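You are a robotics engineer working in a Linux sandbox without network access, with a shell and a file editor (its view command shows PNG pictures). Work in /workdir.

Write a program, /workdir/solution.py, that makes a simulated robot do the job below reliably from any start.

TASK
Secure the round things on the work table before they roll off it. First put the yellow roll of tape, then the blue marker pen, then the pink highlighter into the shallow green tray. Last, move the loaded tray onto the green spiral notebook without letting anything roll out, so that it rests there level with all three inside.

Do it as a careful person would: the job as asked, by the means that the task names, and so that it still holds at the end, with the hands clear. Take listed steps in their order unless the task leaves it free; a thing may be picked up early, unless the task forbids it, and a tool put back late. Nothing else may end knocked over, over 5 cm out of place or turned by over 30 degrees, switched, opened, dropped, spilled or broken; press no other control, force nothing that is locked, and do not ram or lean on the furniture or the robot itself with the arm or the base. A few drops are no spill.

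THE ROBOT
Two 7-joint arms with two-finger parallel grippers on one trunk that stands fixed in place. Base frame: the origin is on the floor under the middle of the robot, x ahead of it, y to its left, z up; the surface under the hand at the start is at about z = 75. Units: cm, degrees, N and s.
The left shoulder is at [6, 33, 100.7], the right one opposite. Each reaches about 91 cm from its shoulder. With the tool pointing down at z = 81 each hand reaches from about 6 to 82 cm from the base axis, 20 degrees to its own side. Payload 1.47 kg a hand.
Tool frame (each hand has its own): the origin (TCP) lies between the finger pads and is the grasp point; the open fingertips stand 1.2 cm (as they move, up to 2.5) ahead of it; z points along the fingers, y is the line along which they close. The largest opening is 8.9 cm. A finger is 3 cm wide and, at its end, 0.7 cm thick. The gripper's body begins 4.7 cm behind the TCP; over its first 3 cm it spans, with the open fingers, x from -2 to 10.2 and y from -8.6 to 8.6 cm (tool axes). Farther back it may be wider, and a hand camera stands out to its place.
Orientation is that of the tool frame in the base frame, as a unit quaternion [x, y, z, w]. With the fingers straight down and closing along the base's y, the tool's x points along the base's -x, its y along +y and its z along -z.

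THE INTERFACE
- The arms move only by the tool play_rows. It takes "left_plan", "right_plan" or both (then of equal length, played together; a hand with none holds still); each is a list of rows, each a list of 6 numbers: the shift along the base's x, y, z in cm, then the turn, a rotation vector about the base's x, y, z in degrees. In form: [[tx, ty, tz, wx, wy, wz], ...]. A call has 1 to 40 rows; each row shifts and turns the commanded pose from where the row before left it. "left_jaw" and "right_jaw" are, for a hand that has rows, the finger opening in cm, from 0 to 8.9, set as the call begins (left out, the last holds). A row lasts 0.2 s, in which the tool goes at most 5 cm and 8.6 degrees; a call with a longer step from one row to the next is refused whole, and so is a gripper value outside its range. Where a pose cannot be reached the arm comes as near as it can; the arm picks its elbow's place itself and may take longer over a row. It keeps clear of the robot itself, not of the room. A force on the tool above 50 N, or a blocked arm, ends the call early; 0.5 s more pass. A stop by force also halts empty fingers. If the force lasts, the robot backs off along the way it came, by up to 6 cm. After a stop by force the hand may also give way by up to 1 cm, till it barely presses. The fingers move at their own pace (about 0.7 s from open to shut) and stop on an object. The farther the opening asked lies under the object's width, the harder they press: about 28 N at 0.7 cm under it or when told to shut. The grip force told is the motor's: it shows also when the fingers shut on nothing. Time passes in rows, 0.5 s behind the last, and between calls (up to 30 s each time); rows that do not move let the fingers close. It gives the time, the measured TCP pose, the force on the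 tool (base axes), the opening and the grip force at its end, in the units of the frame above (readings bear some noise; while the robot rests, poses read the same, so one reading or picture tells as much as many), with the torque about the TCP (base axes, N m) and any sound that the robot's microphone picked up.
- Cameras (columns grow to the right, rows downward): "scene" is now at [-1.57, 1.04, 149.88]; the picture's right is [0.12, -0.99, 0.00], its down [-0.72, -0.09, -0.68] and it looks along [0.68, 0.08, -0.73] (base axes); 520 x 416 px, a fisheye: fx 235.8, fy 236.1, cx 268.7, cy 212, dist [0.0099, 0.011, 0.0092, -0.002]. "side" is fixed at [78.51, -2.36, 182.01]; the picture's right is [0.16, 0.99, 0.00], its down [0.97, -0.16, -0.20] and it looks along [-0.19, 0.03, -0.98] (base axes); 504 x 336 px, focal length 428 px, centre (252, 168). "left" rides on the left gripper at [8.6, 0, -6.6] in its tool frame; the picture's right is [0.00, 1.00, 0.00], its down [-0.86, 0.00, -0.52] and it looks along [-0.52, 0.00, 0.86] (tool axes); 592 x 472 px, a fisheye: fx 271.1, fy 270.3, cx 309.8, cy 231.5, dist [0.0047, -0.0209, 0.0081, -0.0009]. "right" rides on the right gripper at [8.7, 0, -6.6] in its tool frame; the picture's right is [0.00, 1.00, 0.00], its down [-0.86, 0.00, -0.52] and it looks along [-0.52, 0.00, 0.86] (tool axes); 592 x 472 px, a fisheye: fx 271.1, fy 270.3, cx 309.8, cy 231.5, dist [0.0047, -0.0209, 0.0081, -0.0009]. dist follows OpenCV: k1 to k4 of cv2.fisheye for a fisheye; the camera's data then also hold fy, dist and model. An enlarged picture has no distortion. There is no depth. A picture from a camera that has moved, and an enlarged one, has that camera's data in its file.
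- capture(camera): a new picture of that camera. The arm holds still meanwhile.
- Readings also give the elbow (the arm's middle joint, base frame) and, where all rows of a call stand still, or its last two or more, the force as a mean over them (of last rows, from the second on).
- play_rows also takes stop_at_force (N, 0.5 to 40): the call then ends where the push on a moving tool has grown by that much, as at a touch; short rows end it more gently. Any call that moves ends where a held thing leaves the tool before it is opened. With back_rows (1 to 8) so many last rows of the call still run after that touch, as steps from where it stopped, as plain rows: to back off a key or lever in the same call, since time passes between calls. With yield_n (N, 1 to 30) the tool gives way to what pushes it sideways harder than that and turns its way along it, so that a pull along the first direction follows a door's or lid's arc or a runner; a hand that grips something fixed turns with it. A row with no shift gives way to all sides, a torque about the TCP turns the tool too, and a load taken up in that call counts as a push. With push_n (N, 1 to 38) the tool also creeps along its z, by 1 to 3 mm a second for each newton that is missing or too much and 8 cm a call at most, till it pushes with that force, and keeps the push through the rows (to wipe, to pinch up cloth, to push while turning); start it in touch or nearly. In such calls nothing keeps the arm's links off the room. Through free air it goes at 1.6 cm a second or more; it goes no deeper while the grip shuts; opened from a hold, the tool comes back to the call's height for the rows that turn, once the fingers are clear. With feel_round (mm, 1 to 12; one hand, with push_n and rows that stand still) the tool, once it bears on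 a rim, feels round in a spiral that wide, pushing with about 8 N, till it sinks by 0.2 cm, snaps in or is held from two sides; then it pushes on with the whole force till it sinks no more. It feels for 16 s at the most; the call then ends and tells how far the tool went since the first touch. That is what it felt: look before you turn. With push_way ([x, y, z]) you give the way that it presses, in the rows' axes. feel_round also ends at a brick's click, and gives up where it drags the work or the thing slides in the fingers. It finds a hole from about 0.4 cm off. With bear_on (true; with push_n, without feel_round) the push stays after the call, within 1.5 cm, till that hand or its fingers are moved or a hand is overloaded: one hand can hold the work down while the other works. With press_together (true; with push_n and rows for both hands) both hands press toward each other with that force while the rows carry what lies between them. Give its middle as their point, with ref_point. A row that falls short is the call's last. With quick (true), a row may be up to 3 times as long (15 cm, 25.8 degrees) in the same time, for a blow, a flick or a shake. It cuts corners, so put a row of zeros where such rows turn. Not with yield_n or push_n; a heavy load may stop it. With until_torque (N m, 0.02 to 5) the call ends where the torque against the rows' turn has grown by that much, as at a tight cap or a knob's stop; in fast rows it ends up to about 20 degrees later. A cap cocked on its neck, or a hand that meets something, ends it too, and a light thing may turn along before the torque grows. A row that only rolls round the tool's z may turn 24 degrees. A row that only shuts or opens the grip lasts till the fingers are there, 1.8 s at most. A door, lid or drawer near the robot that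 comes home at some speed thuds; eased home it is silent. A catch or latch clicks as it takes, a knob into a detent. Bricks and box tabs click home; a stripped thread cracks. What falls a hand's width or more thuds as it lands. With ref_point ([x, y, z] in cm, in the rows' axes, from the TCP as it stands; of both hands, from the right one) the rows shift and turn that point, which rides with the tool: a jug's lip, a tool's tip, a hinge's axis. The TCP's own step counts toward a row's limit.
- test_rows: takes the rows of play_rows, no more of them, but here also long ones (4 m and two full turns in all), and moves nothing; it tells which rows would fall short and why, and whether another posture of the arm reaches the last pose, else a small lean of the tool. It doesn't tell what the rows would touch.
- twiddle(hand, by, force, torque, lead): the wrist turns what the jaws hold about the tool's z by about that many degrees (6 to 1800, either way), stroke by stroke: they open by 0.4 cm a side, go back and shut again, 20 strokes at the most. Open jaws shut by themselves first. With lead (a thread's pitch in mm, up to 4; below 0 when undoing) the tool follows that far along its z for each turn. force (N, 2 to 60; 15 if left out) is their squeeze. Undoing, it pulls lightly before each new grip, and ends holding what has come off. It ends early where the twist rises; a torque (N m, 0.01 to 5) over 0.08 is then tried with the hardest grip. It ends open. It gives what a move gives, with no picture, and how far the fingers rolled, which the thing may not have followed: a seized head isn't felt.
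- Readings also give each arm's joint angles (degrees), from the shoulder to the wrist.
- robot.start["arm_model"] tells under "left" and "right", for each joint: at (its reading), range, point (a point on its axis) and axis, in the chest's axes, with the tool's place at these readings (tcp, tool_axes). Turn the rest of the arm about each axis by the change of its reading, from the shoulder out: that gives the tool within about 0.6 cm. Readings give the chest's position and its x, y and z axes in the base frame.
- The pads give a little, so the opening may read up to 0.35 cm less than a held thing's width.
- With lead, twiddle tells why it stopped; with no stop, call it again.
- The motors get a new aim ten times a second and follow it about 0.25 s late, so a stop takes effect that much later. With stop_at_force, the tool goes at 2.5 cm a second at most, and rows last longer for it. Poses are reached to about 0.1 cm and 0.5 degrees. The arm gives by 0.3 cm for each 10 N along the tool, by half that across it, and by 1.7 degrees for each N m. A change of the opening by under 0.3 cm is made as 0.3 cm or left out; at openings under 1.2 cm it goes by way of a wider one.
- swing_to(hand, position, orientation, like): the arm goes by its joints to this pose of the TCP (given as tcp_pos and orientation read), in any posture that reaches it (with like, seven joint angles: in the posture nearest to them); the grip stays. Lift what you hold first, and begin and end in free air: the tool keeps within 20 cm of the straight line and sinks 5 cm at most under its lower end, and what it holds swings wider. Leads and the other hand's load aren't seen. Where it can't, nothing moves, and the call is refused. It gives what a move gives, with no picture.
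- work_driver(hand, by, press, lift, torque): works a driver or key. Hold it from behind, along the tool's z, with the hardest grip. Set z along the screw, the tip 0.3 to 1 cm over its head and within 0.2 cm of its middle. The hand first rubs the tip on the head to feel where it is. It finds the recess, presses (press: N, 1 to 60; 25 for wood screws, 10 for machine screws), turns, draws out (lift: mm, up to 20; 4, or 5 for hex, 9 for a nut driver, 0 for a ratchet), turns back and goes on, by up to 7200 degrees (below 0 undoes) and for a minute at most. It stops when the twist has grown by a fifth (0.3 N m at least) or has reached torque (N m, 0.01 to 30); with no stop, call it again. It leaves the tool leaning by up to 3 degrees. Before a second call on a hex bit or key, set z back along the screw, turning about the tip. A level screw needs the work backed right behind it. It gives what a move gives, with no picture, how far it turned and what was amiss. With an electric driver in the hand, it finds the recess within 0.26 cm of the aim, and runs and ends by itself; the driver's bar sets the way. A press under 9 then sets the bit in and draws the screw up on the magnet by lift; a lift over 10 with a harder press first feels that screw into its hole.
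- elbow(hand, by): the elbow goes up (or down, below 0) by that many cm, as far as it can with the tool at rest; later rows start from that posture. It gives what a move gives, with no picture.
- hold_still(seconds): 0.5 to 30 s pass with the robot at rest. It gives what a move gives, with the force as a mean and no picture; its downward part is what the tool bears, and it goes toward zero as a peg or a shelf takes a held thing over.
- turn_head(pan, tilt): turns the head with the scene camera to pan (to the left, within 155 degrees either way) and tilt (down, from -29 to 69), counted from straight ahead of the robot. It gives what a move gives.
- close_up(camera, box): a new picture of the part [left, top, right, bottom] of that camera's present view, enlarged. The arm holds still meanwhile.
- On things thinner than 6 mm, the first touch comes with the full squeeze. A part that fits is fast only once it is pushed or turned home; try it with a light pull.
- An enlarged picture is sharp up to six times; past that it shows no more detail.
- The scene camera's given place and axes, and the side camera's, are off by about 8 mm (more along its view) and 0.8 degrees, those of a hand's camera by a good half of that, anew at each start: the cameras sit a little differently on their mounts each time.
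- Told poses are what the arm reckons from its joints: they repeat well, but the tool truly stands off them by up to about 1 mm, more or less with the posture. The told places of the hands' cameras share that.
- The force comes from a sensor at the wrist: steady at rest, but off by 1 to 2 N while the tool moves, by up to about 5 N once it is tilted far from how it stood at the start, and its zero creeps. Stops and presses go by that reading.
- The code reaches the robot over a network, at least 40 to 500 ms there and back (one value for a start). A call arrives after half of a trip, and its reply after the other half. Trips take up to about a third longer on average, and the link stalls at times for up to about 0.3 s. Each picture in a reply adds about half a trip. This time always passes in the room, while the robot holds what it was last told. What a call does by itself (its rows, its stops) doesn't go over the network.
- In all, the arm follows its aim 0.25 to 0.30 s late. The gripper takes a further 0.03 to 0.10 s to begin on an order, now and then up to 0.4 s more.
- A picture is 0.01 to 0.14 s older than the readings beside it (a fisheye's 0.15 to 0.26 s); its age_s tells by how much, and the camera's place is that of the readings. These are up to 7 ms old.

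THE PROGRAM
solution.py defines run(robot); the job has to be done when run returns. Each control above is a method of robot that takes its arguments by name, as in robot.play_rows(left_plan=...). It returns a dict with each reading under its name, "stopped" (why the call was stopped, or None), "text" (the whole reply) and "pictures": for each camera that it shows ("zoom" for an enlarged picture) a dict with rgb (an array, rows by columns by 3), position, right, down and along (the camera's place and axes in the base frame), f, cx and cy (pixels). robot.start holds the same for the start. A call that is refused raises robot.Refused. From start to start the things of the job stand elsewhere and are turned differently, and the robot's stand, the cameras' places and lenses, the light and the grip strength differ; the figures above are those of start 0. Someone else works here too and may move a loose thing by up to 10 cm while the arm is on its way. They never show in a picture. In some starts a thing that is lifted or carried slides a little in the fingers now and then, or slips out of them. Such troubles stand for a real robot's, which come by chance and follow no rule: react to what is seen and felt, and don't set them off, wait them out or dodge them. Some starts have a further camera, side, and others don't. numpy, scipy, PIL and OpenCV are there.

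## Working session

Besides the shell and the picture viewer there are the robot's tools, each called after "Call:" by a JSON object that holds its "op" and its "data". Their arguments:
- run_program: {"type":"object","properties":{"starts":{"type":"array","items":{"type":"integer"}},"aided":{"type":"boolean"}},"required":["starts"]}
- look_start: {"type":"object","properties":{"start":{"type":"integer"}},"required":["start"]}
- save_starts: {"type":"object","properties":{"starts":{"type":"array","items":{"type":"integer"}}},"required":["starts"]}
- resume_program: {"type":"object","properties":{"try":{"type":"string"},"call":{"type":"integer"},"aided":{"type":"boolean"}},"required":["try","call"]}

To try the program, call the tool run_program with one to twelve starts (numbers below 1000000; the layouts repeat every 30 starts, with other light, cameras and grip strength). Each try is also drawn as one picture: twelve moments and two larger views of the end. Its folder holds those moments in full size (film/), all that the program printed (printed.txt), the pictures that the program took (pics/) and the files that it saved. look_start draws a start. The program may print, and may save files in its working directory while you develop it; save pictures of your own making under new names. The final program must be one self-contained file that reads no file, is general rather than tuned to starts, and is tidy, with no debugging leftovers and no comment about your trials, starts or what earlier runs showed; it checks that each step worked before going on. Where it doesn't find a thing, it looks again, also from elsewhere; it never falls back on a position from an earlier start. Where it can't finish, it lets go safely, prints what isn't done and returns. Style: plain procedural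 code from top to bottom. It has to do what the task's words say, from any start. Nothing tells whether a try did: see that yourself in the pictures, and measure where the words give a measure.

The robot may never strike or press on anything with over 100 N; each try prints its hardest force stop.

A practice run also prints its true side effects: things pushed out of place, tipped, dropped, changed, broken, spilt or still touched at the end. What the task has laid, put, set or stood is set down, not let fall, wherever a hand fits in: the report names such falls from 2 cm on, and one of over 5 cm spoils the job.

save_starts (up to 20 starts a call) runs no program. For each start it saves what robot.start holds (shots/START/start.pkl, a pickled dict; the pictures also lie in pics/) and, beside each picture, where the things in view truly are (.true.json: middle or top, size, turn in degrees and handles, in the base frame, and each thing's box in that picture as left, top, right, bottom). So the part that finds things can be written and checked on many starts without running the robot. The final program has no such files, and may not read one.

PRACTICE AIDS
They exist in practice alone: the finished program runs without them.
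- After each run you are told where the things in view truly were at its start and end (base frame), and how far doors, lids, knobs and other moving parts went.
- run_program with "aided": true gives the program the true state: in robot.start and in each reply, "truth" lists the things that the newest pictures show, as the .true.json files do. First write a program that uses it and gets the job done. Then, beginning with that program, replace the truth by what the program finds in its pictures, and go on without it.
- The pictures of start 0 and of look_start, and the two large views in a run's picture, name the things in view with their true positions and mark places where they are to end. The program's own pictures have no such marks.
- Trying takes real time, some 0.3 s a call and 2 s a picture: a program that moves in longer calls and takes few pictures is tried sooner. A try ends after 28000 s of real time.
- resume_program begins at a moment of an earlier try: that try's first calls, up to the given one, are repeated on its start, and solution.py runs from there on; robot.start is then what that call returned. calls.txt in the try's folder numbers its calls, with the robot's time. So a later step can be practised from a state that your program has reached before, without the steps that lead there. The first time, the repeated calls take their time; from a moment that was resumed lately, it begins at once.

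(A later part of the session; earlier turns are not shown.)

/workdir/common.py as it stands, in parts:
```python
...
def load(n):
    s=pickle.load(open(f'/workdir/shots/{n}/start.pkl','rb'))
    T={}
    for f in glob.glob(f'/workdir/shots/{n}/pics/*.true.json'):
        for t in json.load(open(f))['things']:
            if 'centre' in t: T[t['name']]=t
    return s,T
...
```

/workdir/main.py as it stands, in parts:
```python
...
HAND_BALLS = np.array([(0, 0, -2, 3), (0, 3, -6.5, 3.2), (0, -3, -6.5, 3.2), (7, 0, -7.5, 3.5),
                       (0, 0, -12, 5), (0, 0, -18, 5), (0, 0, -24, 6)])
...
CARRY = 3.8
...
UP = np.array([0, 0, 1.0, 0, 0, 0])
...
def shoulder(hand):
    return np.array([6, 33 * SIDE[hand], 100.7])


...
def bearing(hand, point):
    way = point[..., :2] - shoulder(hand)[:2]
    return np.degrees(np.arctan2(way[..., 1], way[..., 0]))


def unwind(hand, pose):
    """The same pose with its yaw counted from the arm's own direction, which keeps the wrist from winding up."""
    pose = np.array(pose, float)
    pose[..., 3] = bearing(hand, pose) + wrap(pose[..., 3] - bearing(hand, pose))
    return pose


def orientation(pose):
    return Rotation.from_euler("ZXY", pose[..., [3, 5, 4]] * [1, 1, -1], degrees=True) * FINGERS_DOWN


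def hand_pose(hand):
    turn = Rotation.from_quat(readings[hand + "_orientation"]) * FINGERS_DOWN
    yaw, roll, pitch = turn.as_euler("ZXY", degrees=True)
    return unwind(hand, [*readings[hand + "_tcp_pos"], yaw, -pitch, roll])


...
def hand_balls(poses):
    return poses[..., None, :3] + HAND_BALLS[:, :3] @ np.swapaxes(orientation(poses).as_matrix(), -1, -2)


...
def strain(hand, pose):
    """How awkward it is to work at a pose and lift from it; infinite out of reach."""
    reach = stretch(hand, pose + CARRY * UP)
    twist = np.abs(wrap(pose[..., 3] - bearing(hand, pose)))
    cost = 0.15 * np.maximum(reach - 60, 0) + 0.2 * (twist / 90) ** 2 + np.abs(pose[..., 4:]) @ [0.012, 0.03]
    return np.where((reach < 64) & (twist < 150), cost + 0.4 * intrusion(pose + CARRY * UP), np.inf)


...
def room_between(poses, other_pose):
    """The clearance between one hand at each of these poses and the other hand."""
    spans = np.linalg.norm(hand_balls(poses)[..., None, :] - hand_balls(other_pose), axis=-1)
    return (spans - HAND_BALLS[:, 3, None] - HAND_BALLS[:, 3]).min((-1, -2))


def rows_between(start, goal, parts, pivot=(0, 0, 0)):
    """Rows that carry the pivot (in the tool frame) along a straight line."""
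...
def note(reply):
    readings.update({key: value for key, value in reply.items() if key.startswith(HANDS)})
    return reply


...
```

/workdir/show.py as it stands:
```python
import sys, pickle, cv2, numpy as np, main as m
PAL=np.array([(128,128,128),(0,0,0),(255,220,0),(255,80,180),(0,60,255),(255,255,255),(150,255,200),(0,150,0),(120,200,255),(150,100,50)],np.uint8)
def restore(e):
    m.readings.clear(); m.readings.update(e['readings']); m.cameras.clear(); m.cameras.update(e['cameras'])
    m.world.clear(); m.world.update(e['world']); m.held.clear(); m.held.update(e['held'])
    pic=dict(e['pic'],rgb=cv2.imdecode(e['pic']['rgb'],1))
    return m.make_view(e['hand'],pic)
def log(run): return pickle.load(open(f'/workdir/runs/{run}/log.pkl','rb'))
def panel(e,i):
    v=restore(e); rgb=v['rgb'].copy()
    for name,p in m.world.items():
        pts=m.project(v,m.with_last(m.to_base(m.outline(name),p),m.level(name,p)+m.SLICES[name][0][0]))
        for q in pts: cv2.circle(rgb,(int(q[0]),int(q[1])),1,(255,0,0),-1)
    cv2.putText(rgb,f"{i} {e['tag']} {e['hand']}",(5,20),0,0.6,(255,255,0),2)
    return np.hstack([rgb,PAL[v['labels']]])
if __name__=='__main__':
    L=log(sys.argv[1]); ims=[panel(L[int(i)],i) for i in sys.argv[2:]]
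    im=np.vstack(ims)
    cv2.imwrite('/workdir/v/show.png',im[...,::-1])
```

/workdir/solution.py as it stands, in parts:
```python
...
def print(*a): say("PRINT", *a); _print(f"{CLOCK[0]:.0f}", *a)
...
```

View /workdir/runs/021_start21/film.png

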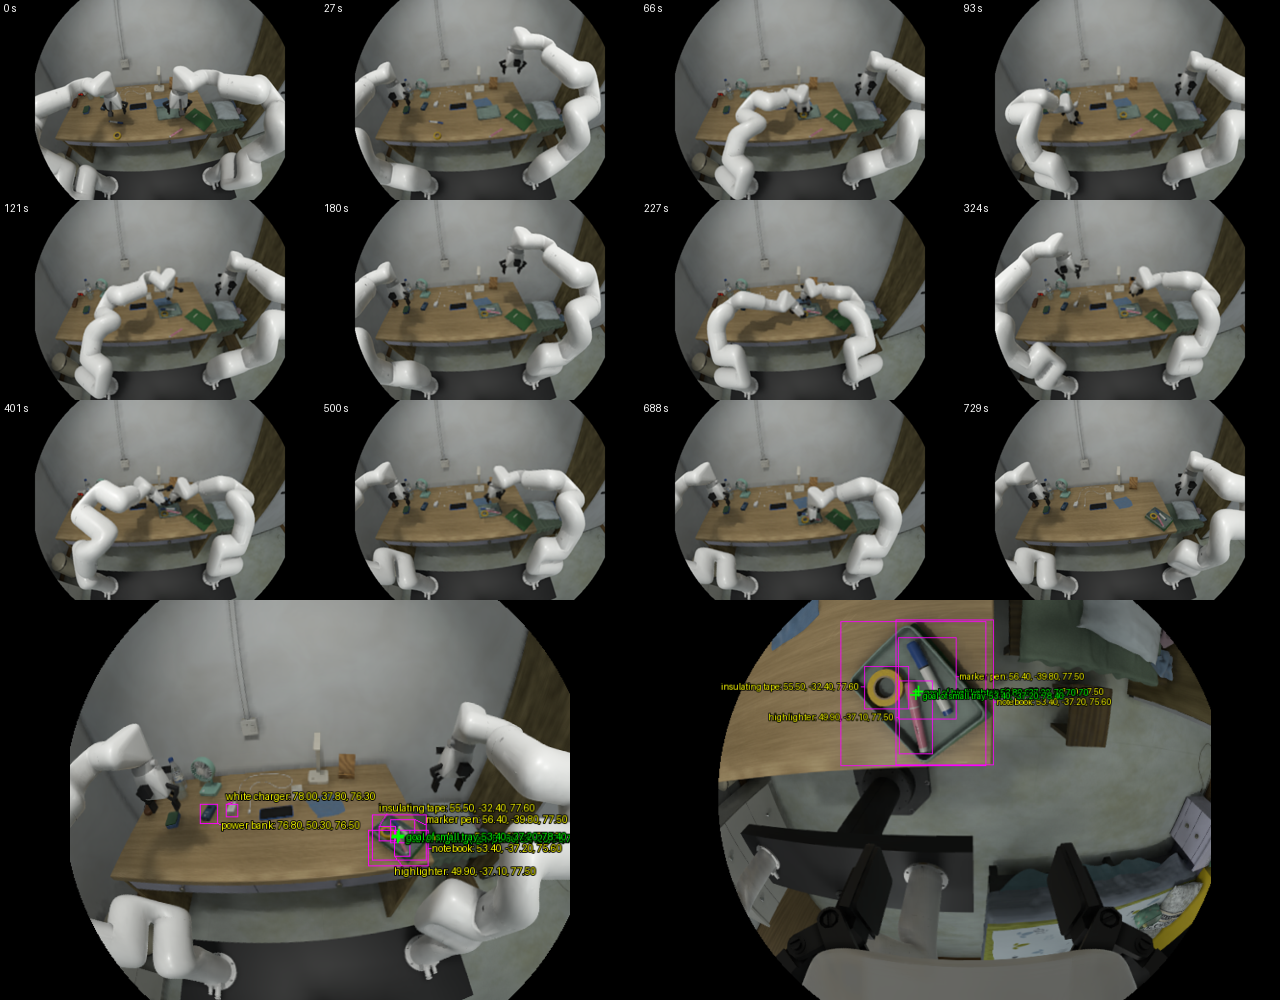

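```bash
cd /workdir && python3 show.py 021_start21 17 18 && cp v/show.png v/s21.png && python3 show.py 021_start16 16 20 24 && cp v/show.png v/s16.png
```

```text
(no output)
```

View /workdir/v/s21.png

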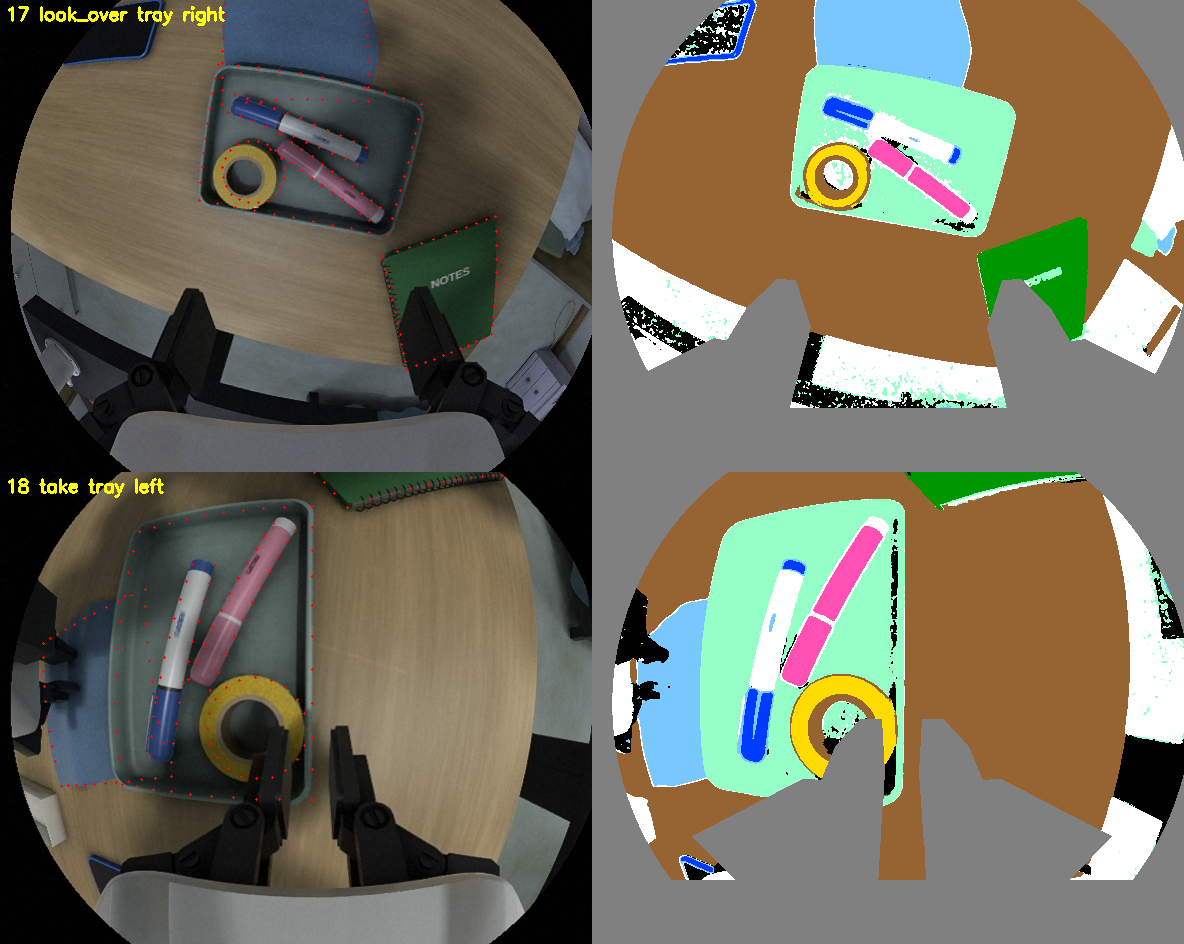

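View /workdir/v/s16.png

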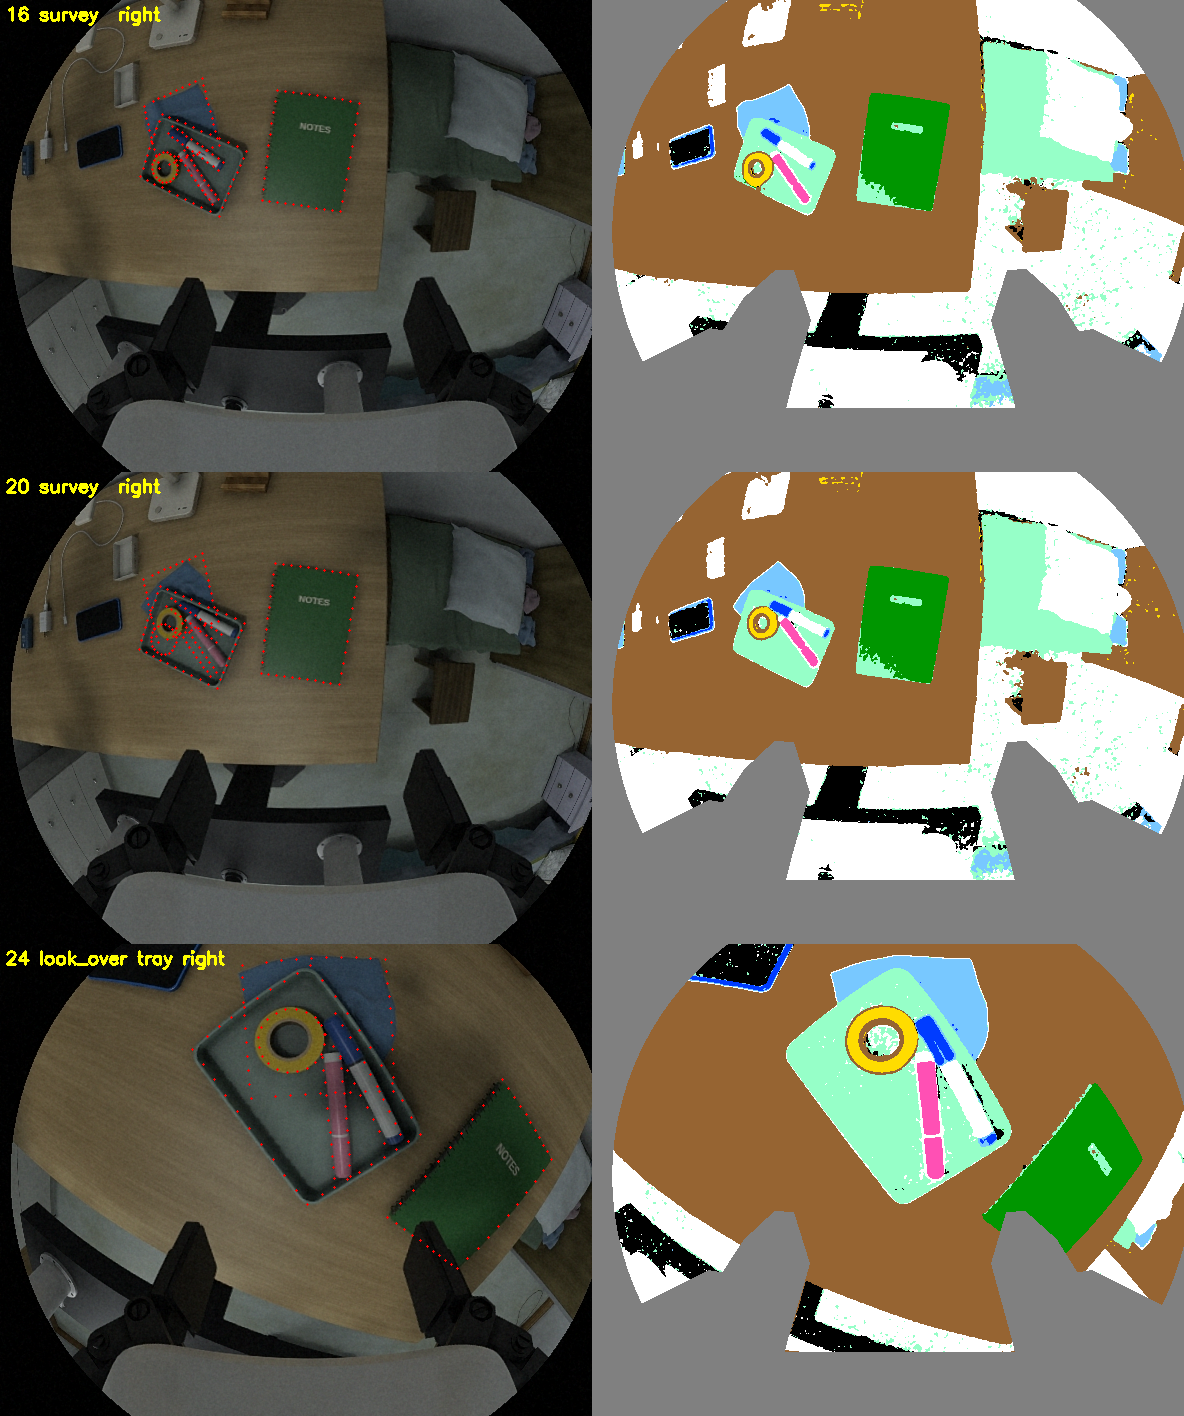

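```bash
cd /workdir && awk '$2>200 && $2<213' runs/021_start21/calls.txt | head -8;  awk '$2>250 && $2<260' runs/021_start9/calls.txt | head -6; awk '$2>184 && $2<194' runs/021_start16/calls.txt | head -6
cat > probe_tail.py <<'EOF'

import pickle
def run(robot):
    note(robot.start)
    rng = np.random.default_rng(1); out = []
    pin = hand_pose("right")
    print(pin, robot.start["right_elbow"], hand_pose("left"))
    n = 0
    while n < 260:
        p = np.array([pin[0] - rng.uniform(2, 30), pin[1] + rng.uniform(-12, 22), 78.6, 0, rng.choice([0, 10, 20, 30, 40]), 0])
        p[3] = bearing("left", p) + rng.uniform(-120, 120)
        if not np.isfinite(strain("left", p)): continue
        r = room_between(pin, p)
        if not -2 < r < 16: continue
        n += 1
        rows, start = [], hand_pose("left")
        for pose in (p + CARRY * UP, p):
            goal = unwind("left", pose)
            rows += rows_between(start, goal, np.linspace(0, 1, 3 + int(abs(goal[3] - start[3]) / 60))).tolist(); start = goal
        try: text = robot.test_rows(left_plan=rows)["text"]
        except robot.Refused as e: text = "REFUSED " + str(e)
        out.append((p, r, len(rows), text))
    pickle.dump(dict(pin=pin, elbow=robot.start["right_elbow"], out=out, start={k: v for k, v in robot.start.items() if k != "pictures"}), open("probe.pkl", "wb"))
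EOF
cat main.py probe_tail.py > solution.py
```

```text
90 204.9 s play_rows
91 207.5 s play_rows
92 211.2 s play_rows
93 211.6 s test_rows
94 212.0 s test_rows
95 212.5 s test_rows
96 212.9 s test_rows
130 254.0 s play_rows
131 255.8 s play_rows
132 259.2 s play_rows
133 259.3 s test_rows
134 259.3 s test_rows
135 259.4 s test_rows
89 188.0 s play_rows
90 190.1 s play_rows
91 193.3 s play_rows
92 193.6 s test_rows
93 193.9 s test_rows
```

Call:
{"op": "resume_program", "data": {"try": "021_start21", "call": 91, "aided": true}}

```text
start 21: the program ran to its end; ended at 306 s after 260 calls; force stops 0; side effects: screen cloth is still touched; picture: runs/022_start21/film.png
truly, at the start (base frame, cm): insulating tape middle [43.6, 30.2, 75.9], turned -57.0 degrees; small tray top [64.0, -12.3, 75.5], turned -86.0 degrees; marker pen middle [57.1, 33.7, 75.9], turned -101.0 degrees; highlighter middle [42.9, -15.2, 75.8], turned -61.0 degrees; small tray middle [64.0, -12.3, 76.3], turned -86.0 degrees; notebook middle [53.4, -37.2, 75.6], turned -54.0 degrees; blue phone middle [75.0, 15.0, 75.4], turned 4.0 degrees; table phone plug middle [77.5, 28.5, 75.3], turned -87.0 degrees; gadget drawer middle [58.7, -10.5, 62.3], slid to 0.0 (shut 0.0, open 32.8); white charger middle [78.0, 37.8, 76.3], turned -95.0 degrees; screen cloth middle [76.7, -8.8, 75.1], its own corners [[82.2, 0.7, 75.1], [68.6, -3.2, 75.0], [71.5, -17.4, 75.1], [85.4, -13.5, 75.1]], 100% lying open; table wide usb plug middle [82.5, 37.4, 76.4], turned -95.0 degrees
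truly, at the end (base frame, cm): insulating tape middle [61.9, -8.6, 76.4], turned -52.0 degrees; small tray top [66.0, -13.7, 75.5], turned -84.0 degrees; marker pen middle [67.8, -12.4, 76.4], turned 85.0 degrees; highlighter middle [63.8, -16.8, 76.3], turned 71.0 degrees; small tray middle [66.0, -13.7, 76.3], turned -84.0 degrees; notebook middle [53.4, -37.2, 75.6], turned -54.0 degrees; screen cloth middle [77.4, -8.9, 75.1], its own corners [[82.3, 0.7, 75.1], [69.1, -3.6, 75.0], [72.4, -17.4, 75.0], [86.2, -13.2, 75.1]], 100% lying open; empty cable box middle [87.8, 4.8, 76.3], turned -176.0 degrees; lamp button middle [97.1, -4.0, 77.3], slid to -0.0 (shut 0.0, open 0.2); cordless reading lamp middle [100.0, -7.0, 87.5], turned -95.0 degrees; gadget drawer middle [58.7, -10.5, 62.3], slid to 0.0 (shut 0.0, open 32.8); wooden phone stand middle [102.5, -23.1, 80.9], turned -100.0 degrees; blue phone middle [75.0, 15.0, 75.4], turned 4.0 degrees; lamp head middle [95.5, -6.6, 100.7], turned to -0.4 degrees (shut -20.0, open 50.0); table phone plug middle [77.5, 28.5, 75.3], turned -87.0 degrees; table charging cable middle [97.9, 24.8, 75.2]
truly, parts that move: gadget drawer slides from 0 (shut) to 328 (open) mm: 0 at the start, 0 to 0 on the way, 0 at the end; lamp head turns from -20 (shut) to 50 (open) degrees: -0.4 at the start, -0.4 to -0.4 on the way, -0.4 at the end; stationery drawer slides from 0 (shut) to 328 (open) mm: 0 at the start, 0 to 0 on the way, 0 at the end; lamp button slides from 0 (shut) to 2 (open) mm: -0 at the start, -0 to -0 on the way, -0 at the end
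[ 7.95900000e+01 -1.09600000e+01  7.79100000e+01  1.66007491e+01
  2.09574867e+01 -3.00239206e-02] [33.89, -28.49, 110.0] [ 47.97        46.03       108.09        -0.11470611   0.11470611
  -0.1144767 ]
```

Call:
{"op": "resume_program", "data": {"try": "021_start9", "call": 131, "aided": true}}

```text
start 9: the program ran to its end; ended at 272 s after 260 calls; force stops 0; side effects: screen cloth is still touched; picture: runs/023_start9/film.png
truly, at the start (base frame, cm): insulating tape middle [67.2, 22.5, 75.9], turned -41.0 degrees; small tray top [70.2, -7.4, 75.5], turned 167.0 degrees; marker pen middle [68.4, 38.2, 75.9], turned -97.0 degrees; highlighter middle [50.9, 8.0, 75.8], turned -84.0 degrees; small tray middle [70.2, -7.4, 76.3], turned 167.0 degrees; notebook middle [64.2, -36.9, 75.6], turned -85.0 degrees; blue phone middle [80.0, 20.0, 75.4], turned 4.0 degrees; gadget drawer middle [63.7, -5.5, 62.3], slid to 0.0 (shut 0.0, open 32.8); table phone plug middle [82.5, 33.5, 75.3], turned -87.0 degrees; screen cloth middle [81.7, -3.8, 75.1], its own corners [[87.1, 5.7, 75.1], [73.2, 1.7, 75.2], [76.5, -12.4, 75.0], [90.4, -8.4, 75.1]], 100% lying open; white charger middle [83.0, 42.8, 76.3], turned -95.0 degrees
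truly, at the end (base frame, cm): insulating tape middle [65.5, -4.0, 76.4], turned -41.0 degrees; small tray top [70.4, -7.1, 75.5], turned 165.0 degrees; marker pen middle [69.6, -9.6, 76.2], turned 176.0 degrees; highlighter middle [74.3, -5.9, 76.3], turned -164.0 degrees; small tray middle [70.4, -7.1, 76.3], turned 165.0 degrees; notebook middle [64.2, -36.9, 75.6], turned -85.0 degrees; screen cloth middle [82.3, -3.8, 75.1], its own corners [[87.8, 5.6, 75.1], [73.9, 1.7, 75.3], [77.0, -12.2, 75.1], [90.9, -8.5, 75.1]], 100% lying open; empty cable box middle [92.8, 9.8, 76.3], turned -176.0 degrees; lamp button middle [102.1, 1.0, 77.3], slid to -0.0 (shut 0.0, open 0.2); blue phone middle [80.0, 20.0, 75.4], turned 4.0 degrees; cordless reading lamp middle [105.0, -2.0, 87.5], turned -95.0 degrees; gadget drawer middle [63.7, -5.5, 62.3], slid to 0.0 (shut 0.0, open 32.8); lamp head middle [100.5, -1.6, 100.7], turned to -0.4 degrees (shut -20.0, open 50.0); wooden phone stand middle [107.5, -18.1, 80.9], turned -100.0 degrees; table phone plug middle [82.5, 33.5, 75.3], turned -87.0 degrees; table charging cable middle [102.9, 29.8, 75.2]
truly, parts that move: gadget drawer slides from 0 (shut) to 328 (open) mm: 0 at the start, 0 to 0 on the way, 0 at the end; lamp head turns from -20 (shut) to 50 (open) degrees: -0.4 at the start, -0.4 to -0.4 on the way, -0.4 at the end; stationery drawer slides from 0 (shut) to 328 (open) mm: 0 at the start, 0 to 0 on the way, 0 at the end; lamp button slides from 0 (shut) to 2 (open) mm: -0 at the start, -0 to -0 on the way, -0 at the end
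[82.78        0.67       77.99       -6.41485183 41.03387403  0.19712586] [32.41, -19.29, 101.21] [ 4.78800000e+01  4.60600000e+01  1.08070000e+02 -1.14591406e-01
  1.14591406e-01  1.14591330e-04]
```

Call:
{"op": "resume_program", "data": {"try": "021_start16", "call": 90, "aided": true}}

```text
start 16: the program ran to its end; ended at 270 s after 260 calls; force stops 0; side effects: screen cloth is still touched; picture: runs/024_start16/film.png
truly, at the start (base frame, cm): insulating tape middle [38.8, 10.6, 75.9], turned 20.0 degrees; small tray top [63.7, -1.5, 75.5], turned -117.0 degrees; marker pen middle [53.2, 36.0, 75.9], turned 50.0 degrees; highlighter middle [46.2, -13.9, 75.8], turned 101.0 degrees; small tray middle [63.7, -1.5, 76.3], turned -117.0 degrees; notebook middle [64.7, -24.6, 75.6], turned -99.0 degrees; blue phone middle [70.0, 25.0, 75.4], turned 4.0 degrees; screen cloth middle [71.7, 1.2, 75.1], its own corners [[77.1, 10.7, 75.1], [63.6, 6.8, 75.0], [66.5, -7.4, 75.0], [80.4, -3.4, 75.1]], 100% lying open; gadget drawer middle [53.7, -0.5, 62.3], slid to 0.0 (shut 0.0, open 32.8)
truly, at the end (base frame, cm): insulating tape middle [63.1, 4.3, 76.5], turned 17.0 degrees; small tray top [63.3, -1.2, 75.5], turned -116.0 degrees; marker pen middle [66.6, -2.8, 76.4], turned 54.0 degrees; highlighter middle [60.8, -2.9, 76.3], turned -146.0 degrees; small tray middle [63.3, -1.2, 76.3], turned -116.0 degrees; notebook middle [64.7, -24.6, 75.6], turned -99.0 degrees; screen cloth middle [71.5, 1.6, 75.2], its own corners [[76.9, 10.3, 75.1], [63.3, 7.1, 75.0], [66.4, -7.0, 75.0], [80.2, -2.5, 75.1]], 100% lying open; empty cable box middle [82.8, 14.8, 76.3], turned -176.0 degrees; lamp button middle [92.1, 6.0,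 77.3], slid to -0.0 (shut 0.0, open 0.2); cordless reading lamp middle [95.0, 3.0, 87.5], turned -95.0 degrees; wooden phone stand middle [97.5, -13.1, 80.9], turned -100.0 degrees; blue phone middle [70.0, 25.0, 75.4], turned 4.0 degrees; gadget drawer middle [53.7, -0.5, 62.3], slid to 0.0 (shut 0.0, open 32.8); lamp head middle [90.5, 3.4, 100.7], turned to -0.4 degrees (shut -20.0, open 50.0); table phone plug middle [72.5, 38.5, 75.3], turned -87.0 degrees; table charging cable middle [92.9, 34.8, 75.2]
truly, parts that move: gadget drawer slides from 0 (shut) to 328 (open) mm: 0 at the start, 0 to 0 on the way, 0 at the end; lamp head turns from -20 (shut) to 50 (open) degrees: -0.4 at the start, -0.4 to -0.4 on the way, -0.4 at the end; lamp button slides from 0 (shut) to 2 (open) mm: -0 at the start, -0 to -0 on the way, -0 at the end; stationery drawer slides from 0 (shut) to 328 (open) mm: 0 at the start, 0 to 0 on the way, 0 at the end
[ 7.54100000e+01 -8.70000000e-01  7.80300000e+01  2.45364258e+01
  2.12142017e+01 -1.61392856e-02] [31.8, -22.42, 111.08] [4.79500000e+01 4.59700000e+01 1.08070000e+02 1.14591559e-04
 1.14591635e-01 1.14591406e-01]
```

```bash
cd /workdir && python3 - <<'EOF'
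import pickle,re,collections,numpy as np
np.set_printoptions(precision=1, suppress=True, linewidth=200)
for run in ("022_start21","023_start9","024_start16"):
    D=pickle.load(open(f'runs/{run}/probe.pkl','rb'))
    c=collections.Counter(re.sub(r'-?\d+\.?\d*','#',o[3])[:260] for o in D['out'])
    print(run)
    for k,v in c.most_common(6): print('  ',v,k)
    R=np.array([o[1] for o in D['out']]); ok=np.array(["fall short" not in o[3] for o in D['out']])
    print([(lo,round(ok[(R>=lo)&(R<lo+2)].mean(),2)) for lo in range(-2,16,2)])
print(D['start']['arm_model']['right'] if 'arm_model' in D['start'] else D['start'].keys())
EOF
```

```text
022_start21
   201 every row is in reach
   31 left hand would fall short: row #, #, # (row #: the arm would meet the other arm; short by # cm and # degrees; no clear posture reaches the last pose from here; it does with the tool turned by [#, #, #] degrees about the base axes)
   24 left hand would fall short: row #, #, # (row #: the arm would meet the other arm; short by # cm and # degrees; another posture of the arm reaches the last pose)
   2 left hand would fall short: row # (row #: the arm would meet the other arm; short by # cm and # degrees; another posture of the arm reaches the last pose)
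   1 left hand would fall short: row #, # (row #: the arm would meet the other arm; short by # cm and # degrees; no clear posture reaches the last pose from here; it does with the tool turned by [#, #, #] degrees about the base axes)
   1 left hand would fall short: row #, # (row #: the arm would meet the other arm; short by # cm and # degrees; another posture of the arm reaches the last pose)
[(-2, np.float64(0.14)), (0, np.float64(0.57)), (2, np.float64(0.88)), (4, np.float64(0.75)), (6, np.float64(0.88)), (8, np.float64(0.72)), (10, np.float64(0.95)), (12, np.float64(0.87)), (14, np.float64(1.0))]
023_start9
   147 every row is in reach
   66 left hand would fall short: row #, #, # (row #: the arm would meet the other arm; short by # cm and # degrees; no clear posture reaches the last pose from here; it does with the tool turned by [#, #, #] degrees about the base axes)
   25 left hand would fall short: row #, #, # (row #: the arm would meet the other arm; short by # cm and # degrees; no clear posture reaches the last pose from here)
   10 left hand would fall short: row #, #, # (row #: the arm would meet the other arm; short by # cm and # degrees; another posture of the arm reaches the last pose)
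   7 left hand would fall short: row # (row #: the arm would meet the other arm; short by # cm and # degrees; another posture of the arm reaches the last pose)
   2 left hand would fall short: row #, #, #, # (row #: the arm would meet the other arm; short by # cm and # degrees; no clear posture reaches the last pose from here)
[(-2, np.float64(0.15)), (0, np.float64(0.37)), (2, np.float64(0.56)), (4, np.float64(0.7)), (6, np.float64(0.69)), (8, np.float64(0.92)), (10, np.float64(1.0)), (12, np.float64(1.0)), (14, np.float64(1.0))]
024_start16
   195 every row is in reach
   34 left hand would fall short: row #, #, # (row #: the arm would meet the other arm; short by # cm and # degrees; no clear posture reaches the last pose from here; it does with the tool turned by [#, #, #] degrees about the base axes)
   21 left hand would fall short: row #, #, # (row #: the arm would meet the other arm; short by # cm and # degrees; another posture of the arm reaches the last pose)
   4 left hand would fall short: row # (row #: the arm would meet the other arm; short by # cm and # degrees; another posture of the arm reaches the last pose)
   3 left hand would fall short: row #, # (row #: the arm would meet the other arm; short by # cm and # degrees; another posture of the arm reaches the last pose)
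   2 left hand would fall short: row #, #, # (row #: the arm would meet the other arm; short by # cm and # degrees; no clear posture reaches the last pose from here)
[(-2, np.float64(0.33)), (0, np.float64(0.54)), (2, np.float64(0.67)), (4, np.float64(0.76)), (6, np.float64(0.86)), (8, np.float64(0.74)), (10, np.float64(0.89)), (12, np.float64(0.85)), (14, np.float64(1.0))]
{'at': [83.28, -18.73, -50.57, 118.73, -14.88, 73.91, -141.49], 'range': [[-175.0, 175.0], [-116.0, 118.0], [-175.0, 175.0], [-3.0, 181.0], [-175.0, 175.0], [-95.0, 178.0], [-175.0, 175.0]], 'point': [[6.0, -33.0, 0.0], [6.0, -33.0, 0.0], [4.9, -42.34, 27.75], [9.3, -39.68, 28.82], [37.93, -19.48, 26.55], [37.93, -19.48, 26.55], [43.88, -14.74, 16.86]], 'axis': [[0.0, 0.0, 1.0], [-0.9931, 0.1169, 0.0], [-0.0376, -0.3189, 0.947], [-0.5452, 0.8008, 0.2481], [0.7524, 0.5979, -0.2763], [-0.6218, 0.7832, 0.0013], [-0.0001, 0.0016, -1.0]], 'slides': [False, False, False, False, False, False, False], 'tcp': [43.88, -14.72, 1.88], 'tool_axes': [[-1.0, 0.001, 0.0001], [0.001, 1.0, 0.0016], [-0.0001, 0.0016, -1.0]]}
```

```bash
cd /workdir && cat > fitarm.py <<'EOF'
import pickle,numpy as np, main as m
np.set_printoptions(precision=2, suppress=True, linewidth=200)
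def wrist(hand,poses):
    axis=m.orientation(poses).apply([0,0,1]); top=poses[...,:3]-24.7*axis
    way=m.shoulder(hand)-top; across=way-(way*axis).sum(-1)[...,None]*axis
    return top+7.6*across/np.linalg.norm(across,axis=-1)[...,None]
def elbow(hand,poses):
    w=wrist(hand,poses); way=w-m.shoulder(hand); d=np.minimum(np.linalg.norm(way,axis=-1)[...,None],64.5)
    u=way/np.linalg.norm(way,axis=-1)[...,None]; a=(d*d+29.8**2-35.2**2)/2/d
    up=np.array([0,0,1.])-u[...,2:]*u
    return m.shoulder(hand)+a*u+np.sqrt(29.8**2-a*a)*up/np.linalg.norm(up,axis=-1)[...,None]
def balls(hand,p,mode):
    w=wrist(hand,p); e=elbow(hand,p) if mode else m.shoulder(hand)+[0,0,mode*0+15]
    f=np.array([w+(e-w)*t for t in (0,0.17,0.34,0.5,0.75)])
    return np.r_[m.hand_balls(p),f]
Ds=[pickle.load(open(f'runs/{r}/probe.pkl','rb')) for r in ("022_start21","023_start9","024_start16")]
for D in Ds: print(D['elbow'],elbow('right',D['pin']),wrist('right',D['pin']))
for mode in (1,0):
  for rf in (4.5,5.5,6.5,7.5):
    R=[];OK=[]
    rad=np.r_[m.HAND_BALLS[:,3],[rf]*5]
    for D in Ds:
        B=balls('right',D['pin'],mode)
        for p,r,n,text in D['out']:
            R.append(min((np.linalg.norm(balls('left',q,mode)[:,None]-B,axis=-1)-rad[:,None]-rad).min() for q in (p,p+3.8*m.UP))); OK.append("fall short" not in text)
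    R=np.array(R);OK=np.array(OK)
    print(mode,rf,'auc',round((R[OK][:,None]>R[~OK]).mean(),3),[(lo,float(round(OK[(R>=lo)&(R<lo+1.5)].mean(),2))) for lo in np.arange(-4.5,12,1.5).tolist()])
EOF
python3 fitarm.py
```

```text
[33.89, -28.49, 110.0] [ 32.84 -24.95 110.85] [ 64.32 -15.51  98.26]
[32.41, -19.29, 101.21] [ 32.18 -18.83 102.07] [62.13 -2.62 93.17]
[31.8, -22.42, 111.08] [ 31.22 -21.3  111.43] [60.85 -7.56 98.31]
1 4.5 auc 0.979 [(-4.5, 0.2), (-3.0, 0.22), (-1.5, 0.62), (0.0, 0.9), (1.5, 0.97), (3.0, 1.0), (4.5, 1.0), (6.0, 1.0), (7.5, 1.0), (9.0, 1.0), (10.5, 1.0)]
1 5.5 auc 0.978 [(-4.5, 0.26), (-3.0, 0.38), (-1.5, 0.63), (0.0, 0.93), (1.5, 1.0), (3.0, 1.0), (4.5, 1.0), (6.0, 1.0), (7.5, 1.0), (9.0, 1.0), (10.5, 1.0)]
1 6.5 auc 0.976 [(-4.5, 0.37), (-3.0, 0.45), (-1.5, 0.73), (0.0, 0.98), (1.5, 1.0), (3.0, 1.0), (4.5, 1.0), (6.0, 1.0), (7.5, 1.0), (9.0, 1.0), (10.5, 1.0)]
1 7.5 auc 0.974 [(-4.5, 0.51), (-3.0, 0.46), (-1.5, 0.85), (0.0, 1.0), (1.5, 1.0), (3.0, 1.0), (4.5, 1.0), (6.0, 1.0), (7.5, 1.0), (9.0, 1.0), (10.5, 1.0)]
0 4.5 auc 0.978 [(-4.5, 0.15), (-3.0, 0.2), (-1.5, 0.56), (0.0, 0.92), (1.5, 0.97), (3.0, 1.0), (4.5, 1.0), (6.0, 1.0), (7.5, 1.0), (9.0, 1.0), (10.5, 1.0)]
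0 5.5 auc 0.977 [(-4.5, 0.22), (-3.0, 0.3), (-1.5, 0.65), (0.0, 0.93), (1.5, 1.0), (3.0, 1.0), (4.5, 1.0), (6.0, 1.0), (7.5, 1.0), (9.0, 1.0), (10.5, 1.0)]
0 6.5 auc 0.975 [(-4.5, 0.25), (-3.0, 0.43), (-1.5, 0.74), (0.0, 0.98), (1.5, 1.0), (3.0, 1.0), (4.5, 1.0), (6.0, 1.0), (7.5, 1.0), (9.0, 1.0), (10.5, 1.0)]
0 7.5 auc 0.972 [(-4.5, 0.43), (-3.0, 0.5), (-1.5, 0.83), (0.0, 1.0), (1.5, 1.0), (3.0, 1.0), (4.5, 1.0), (6.0, 1.0), (7.5, 1.0), (9.0, 1.0), (10.5, 1.0)]
```

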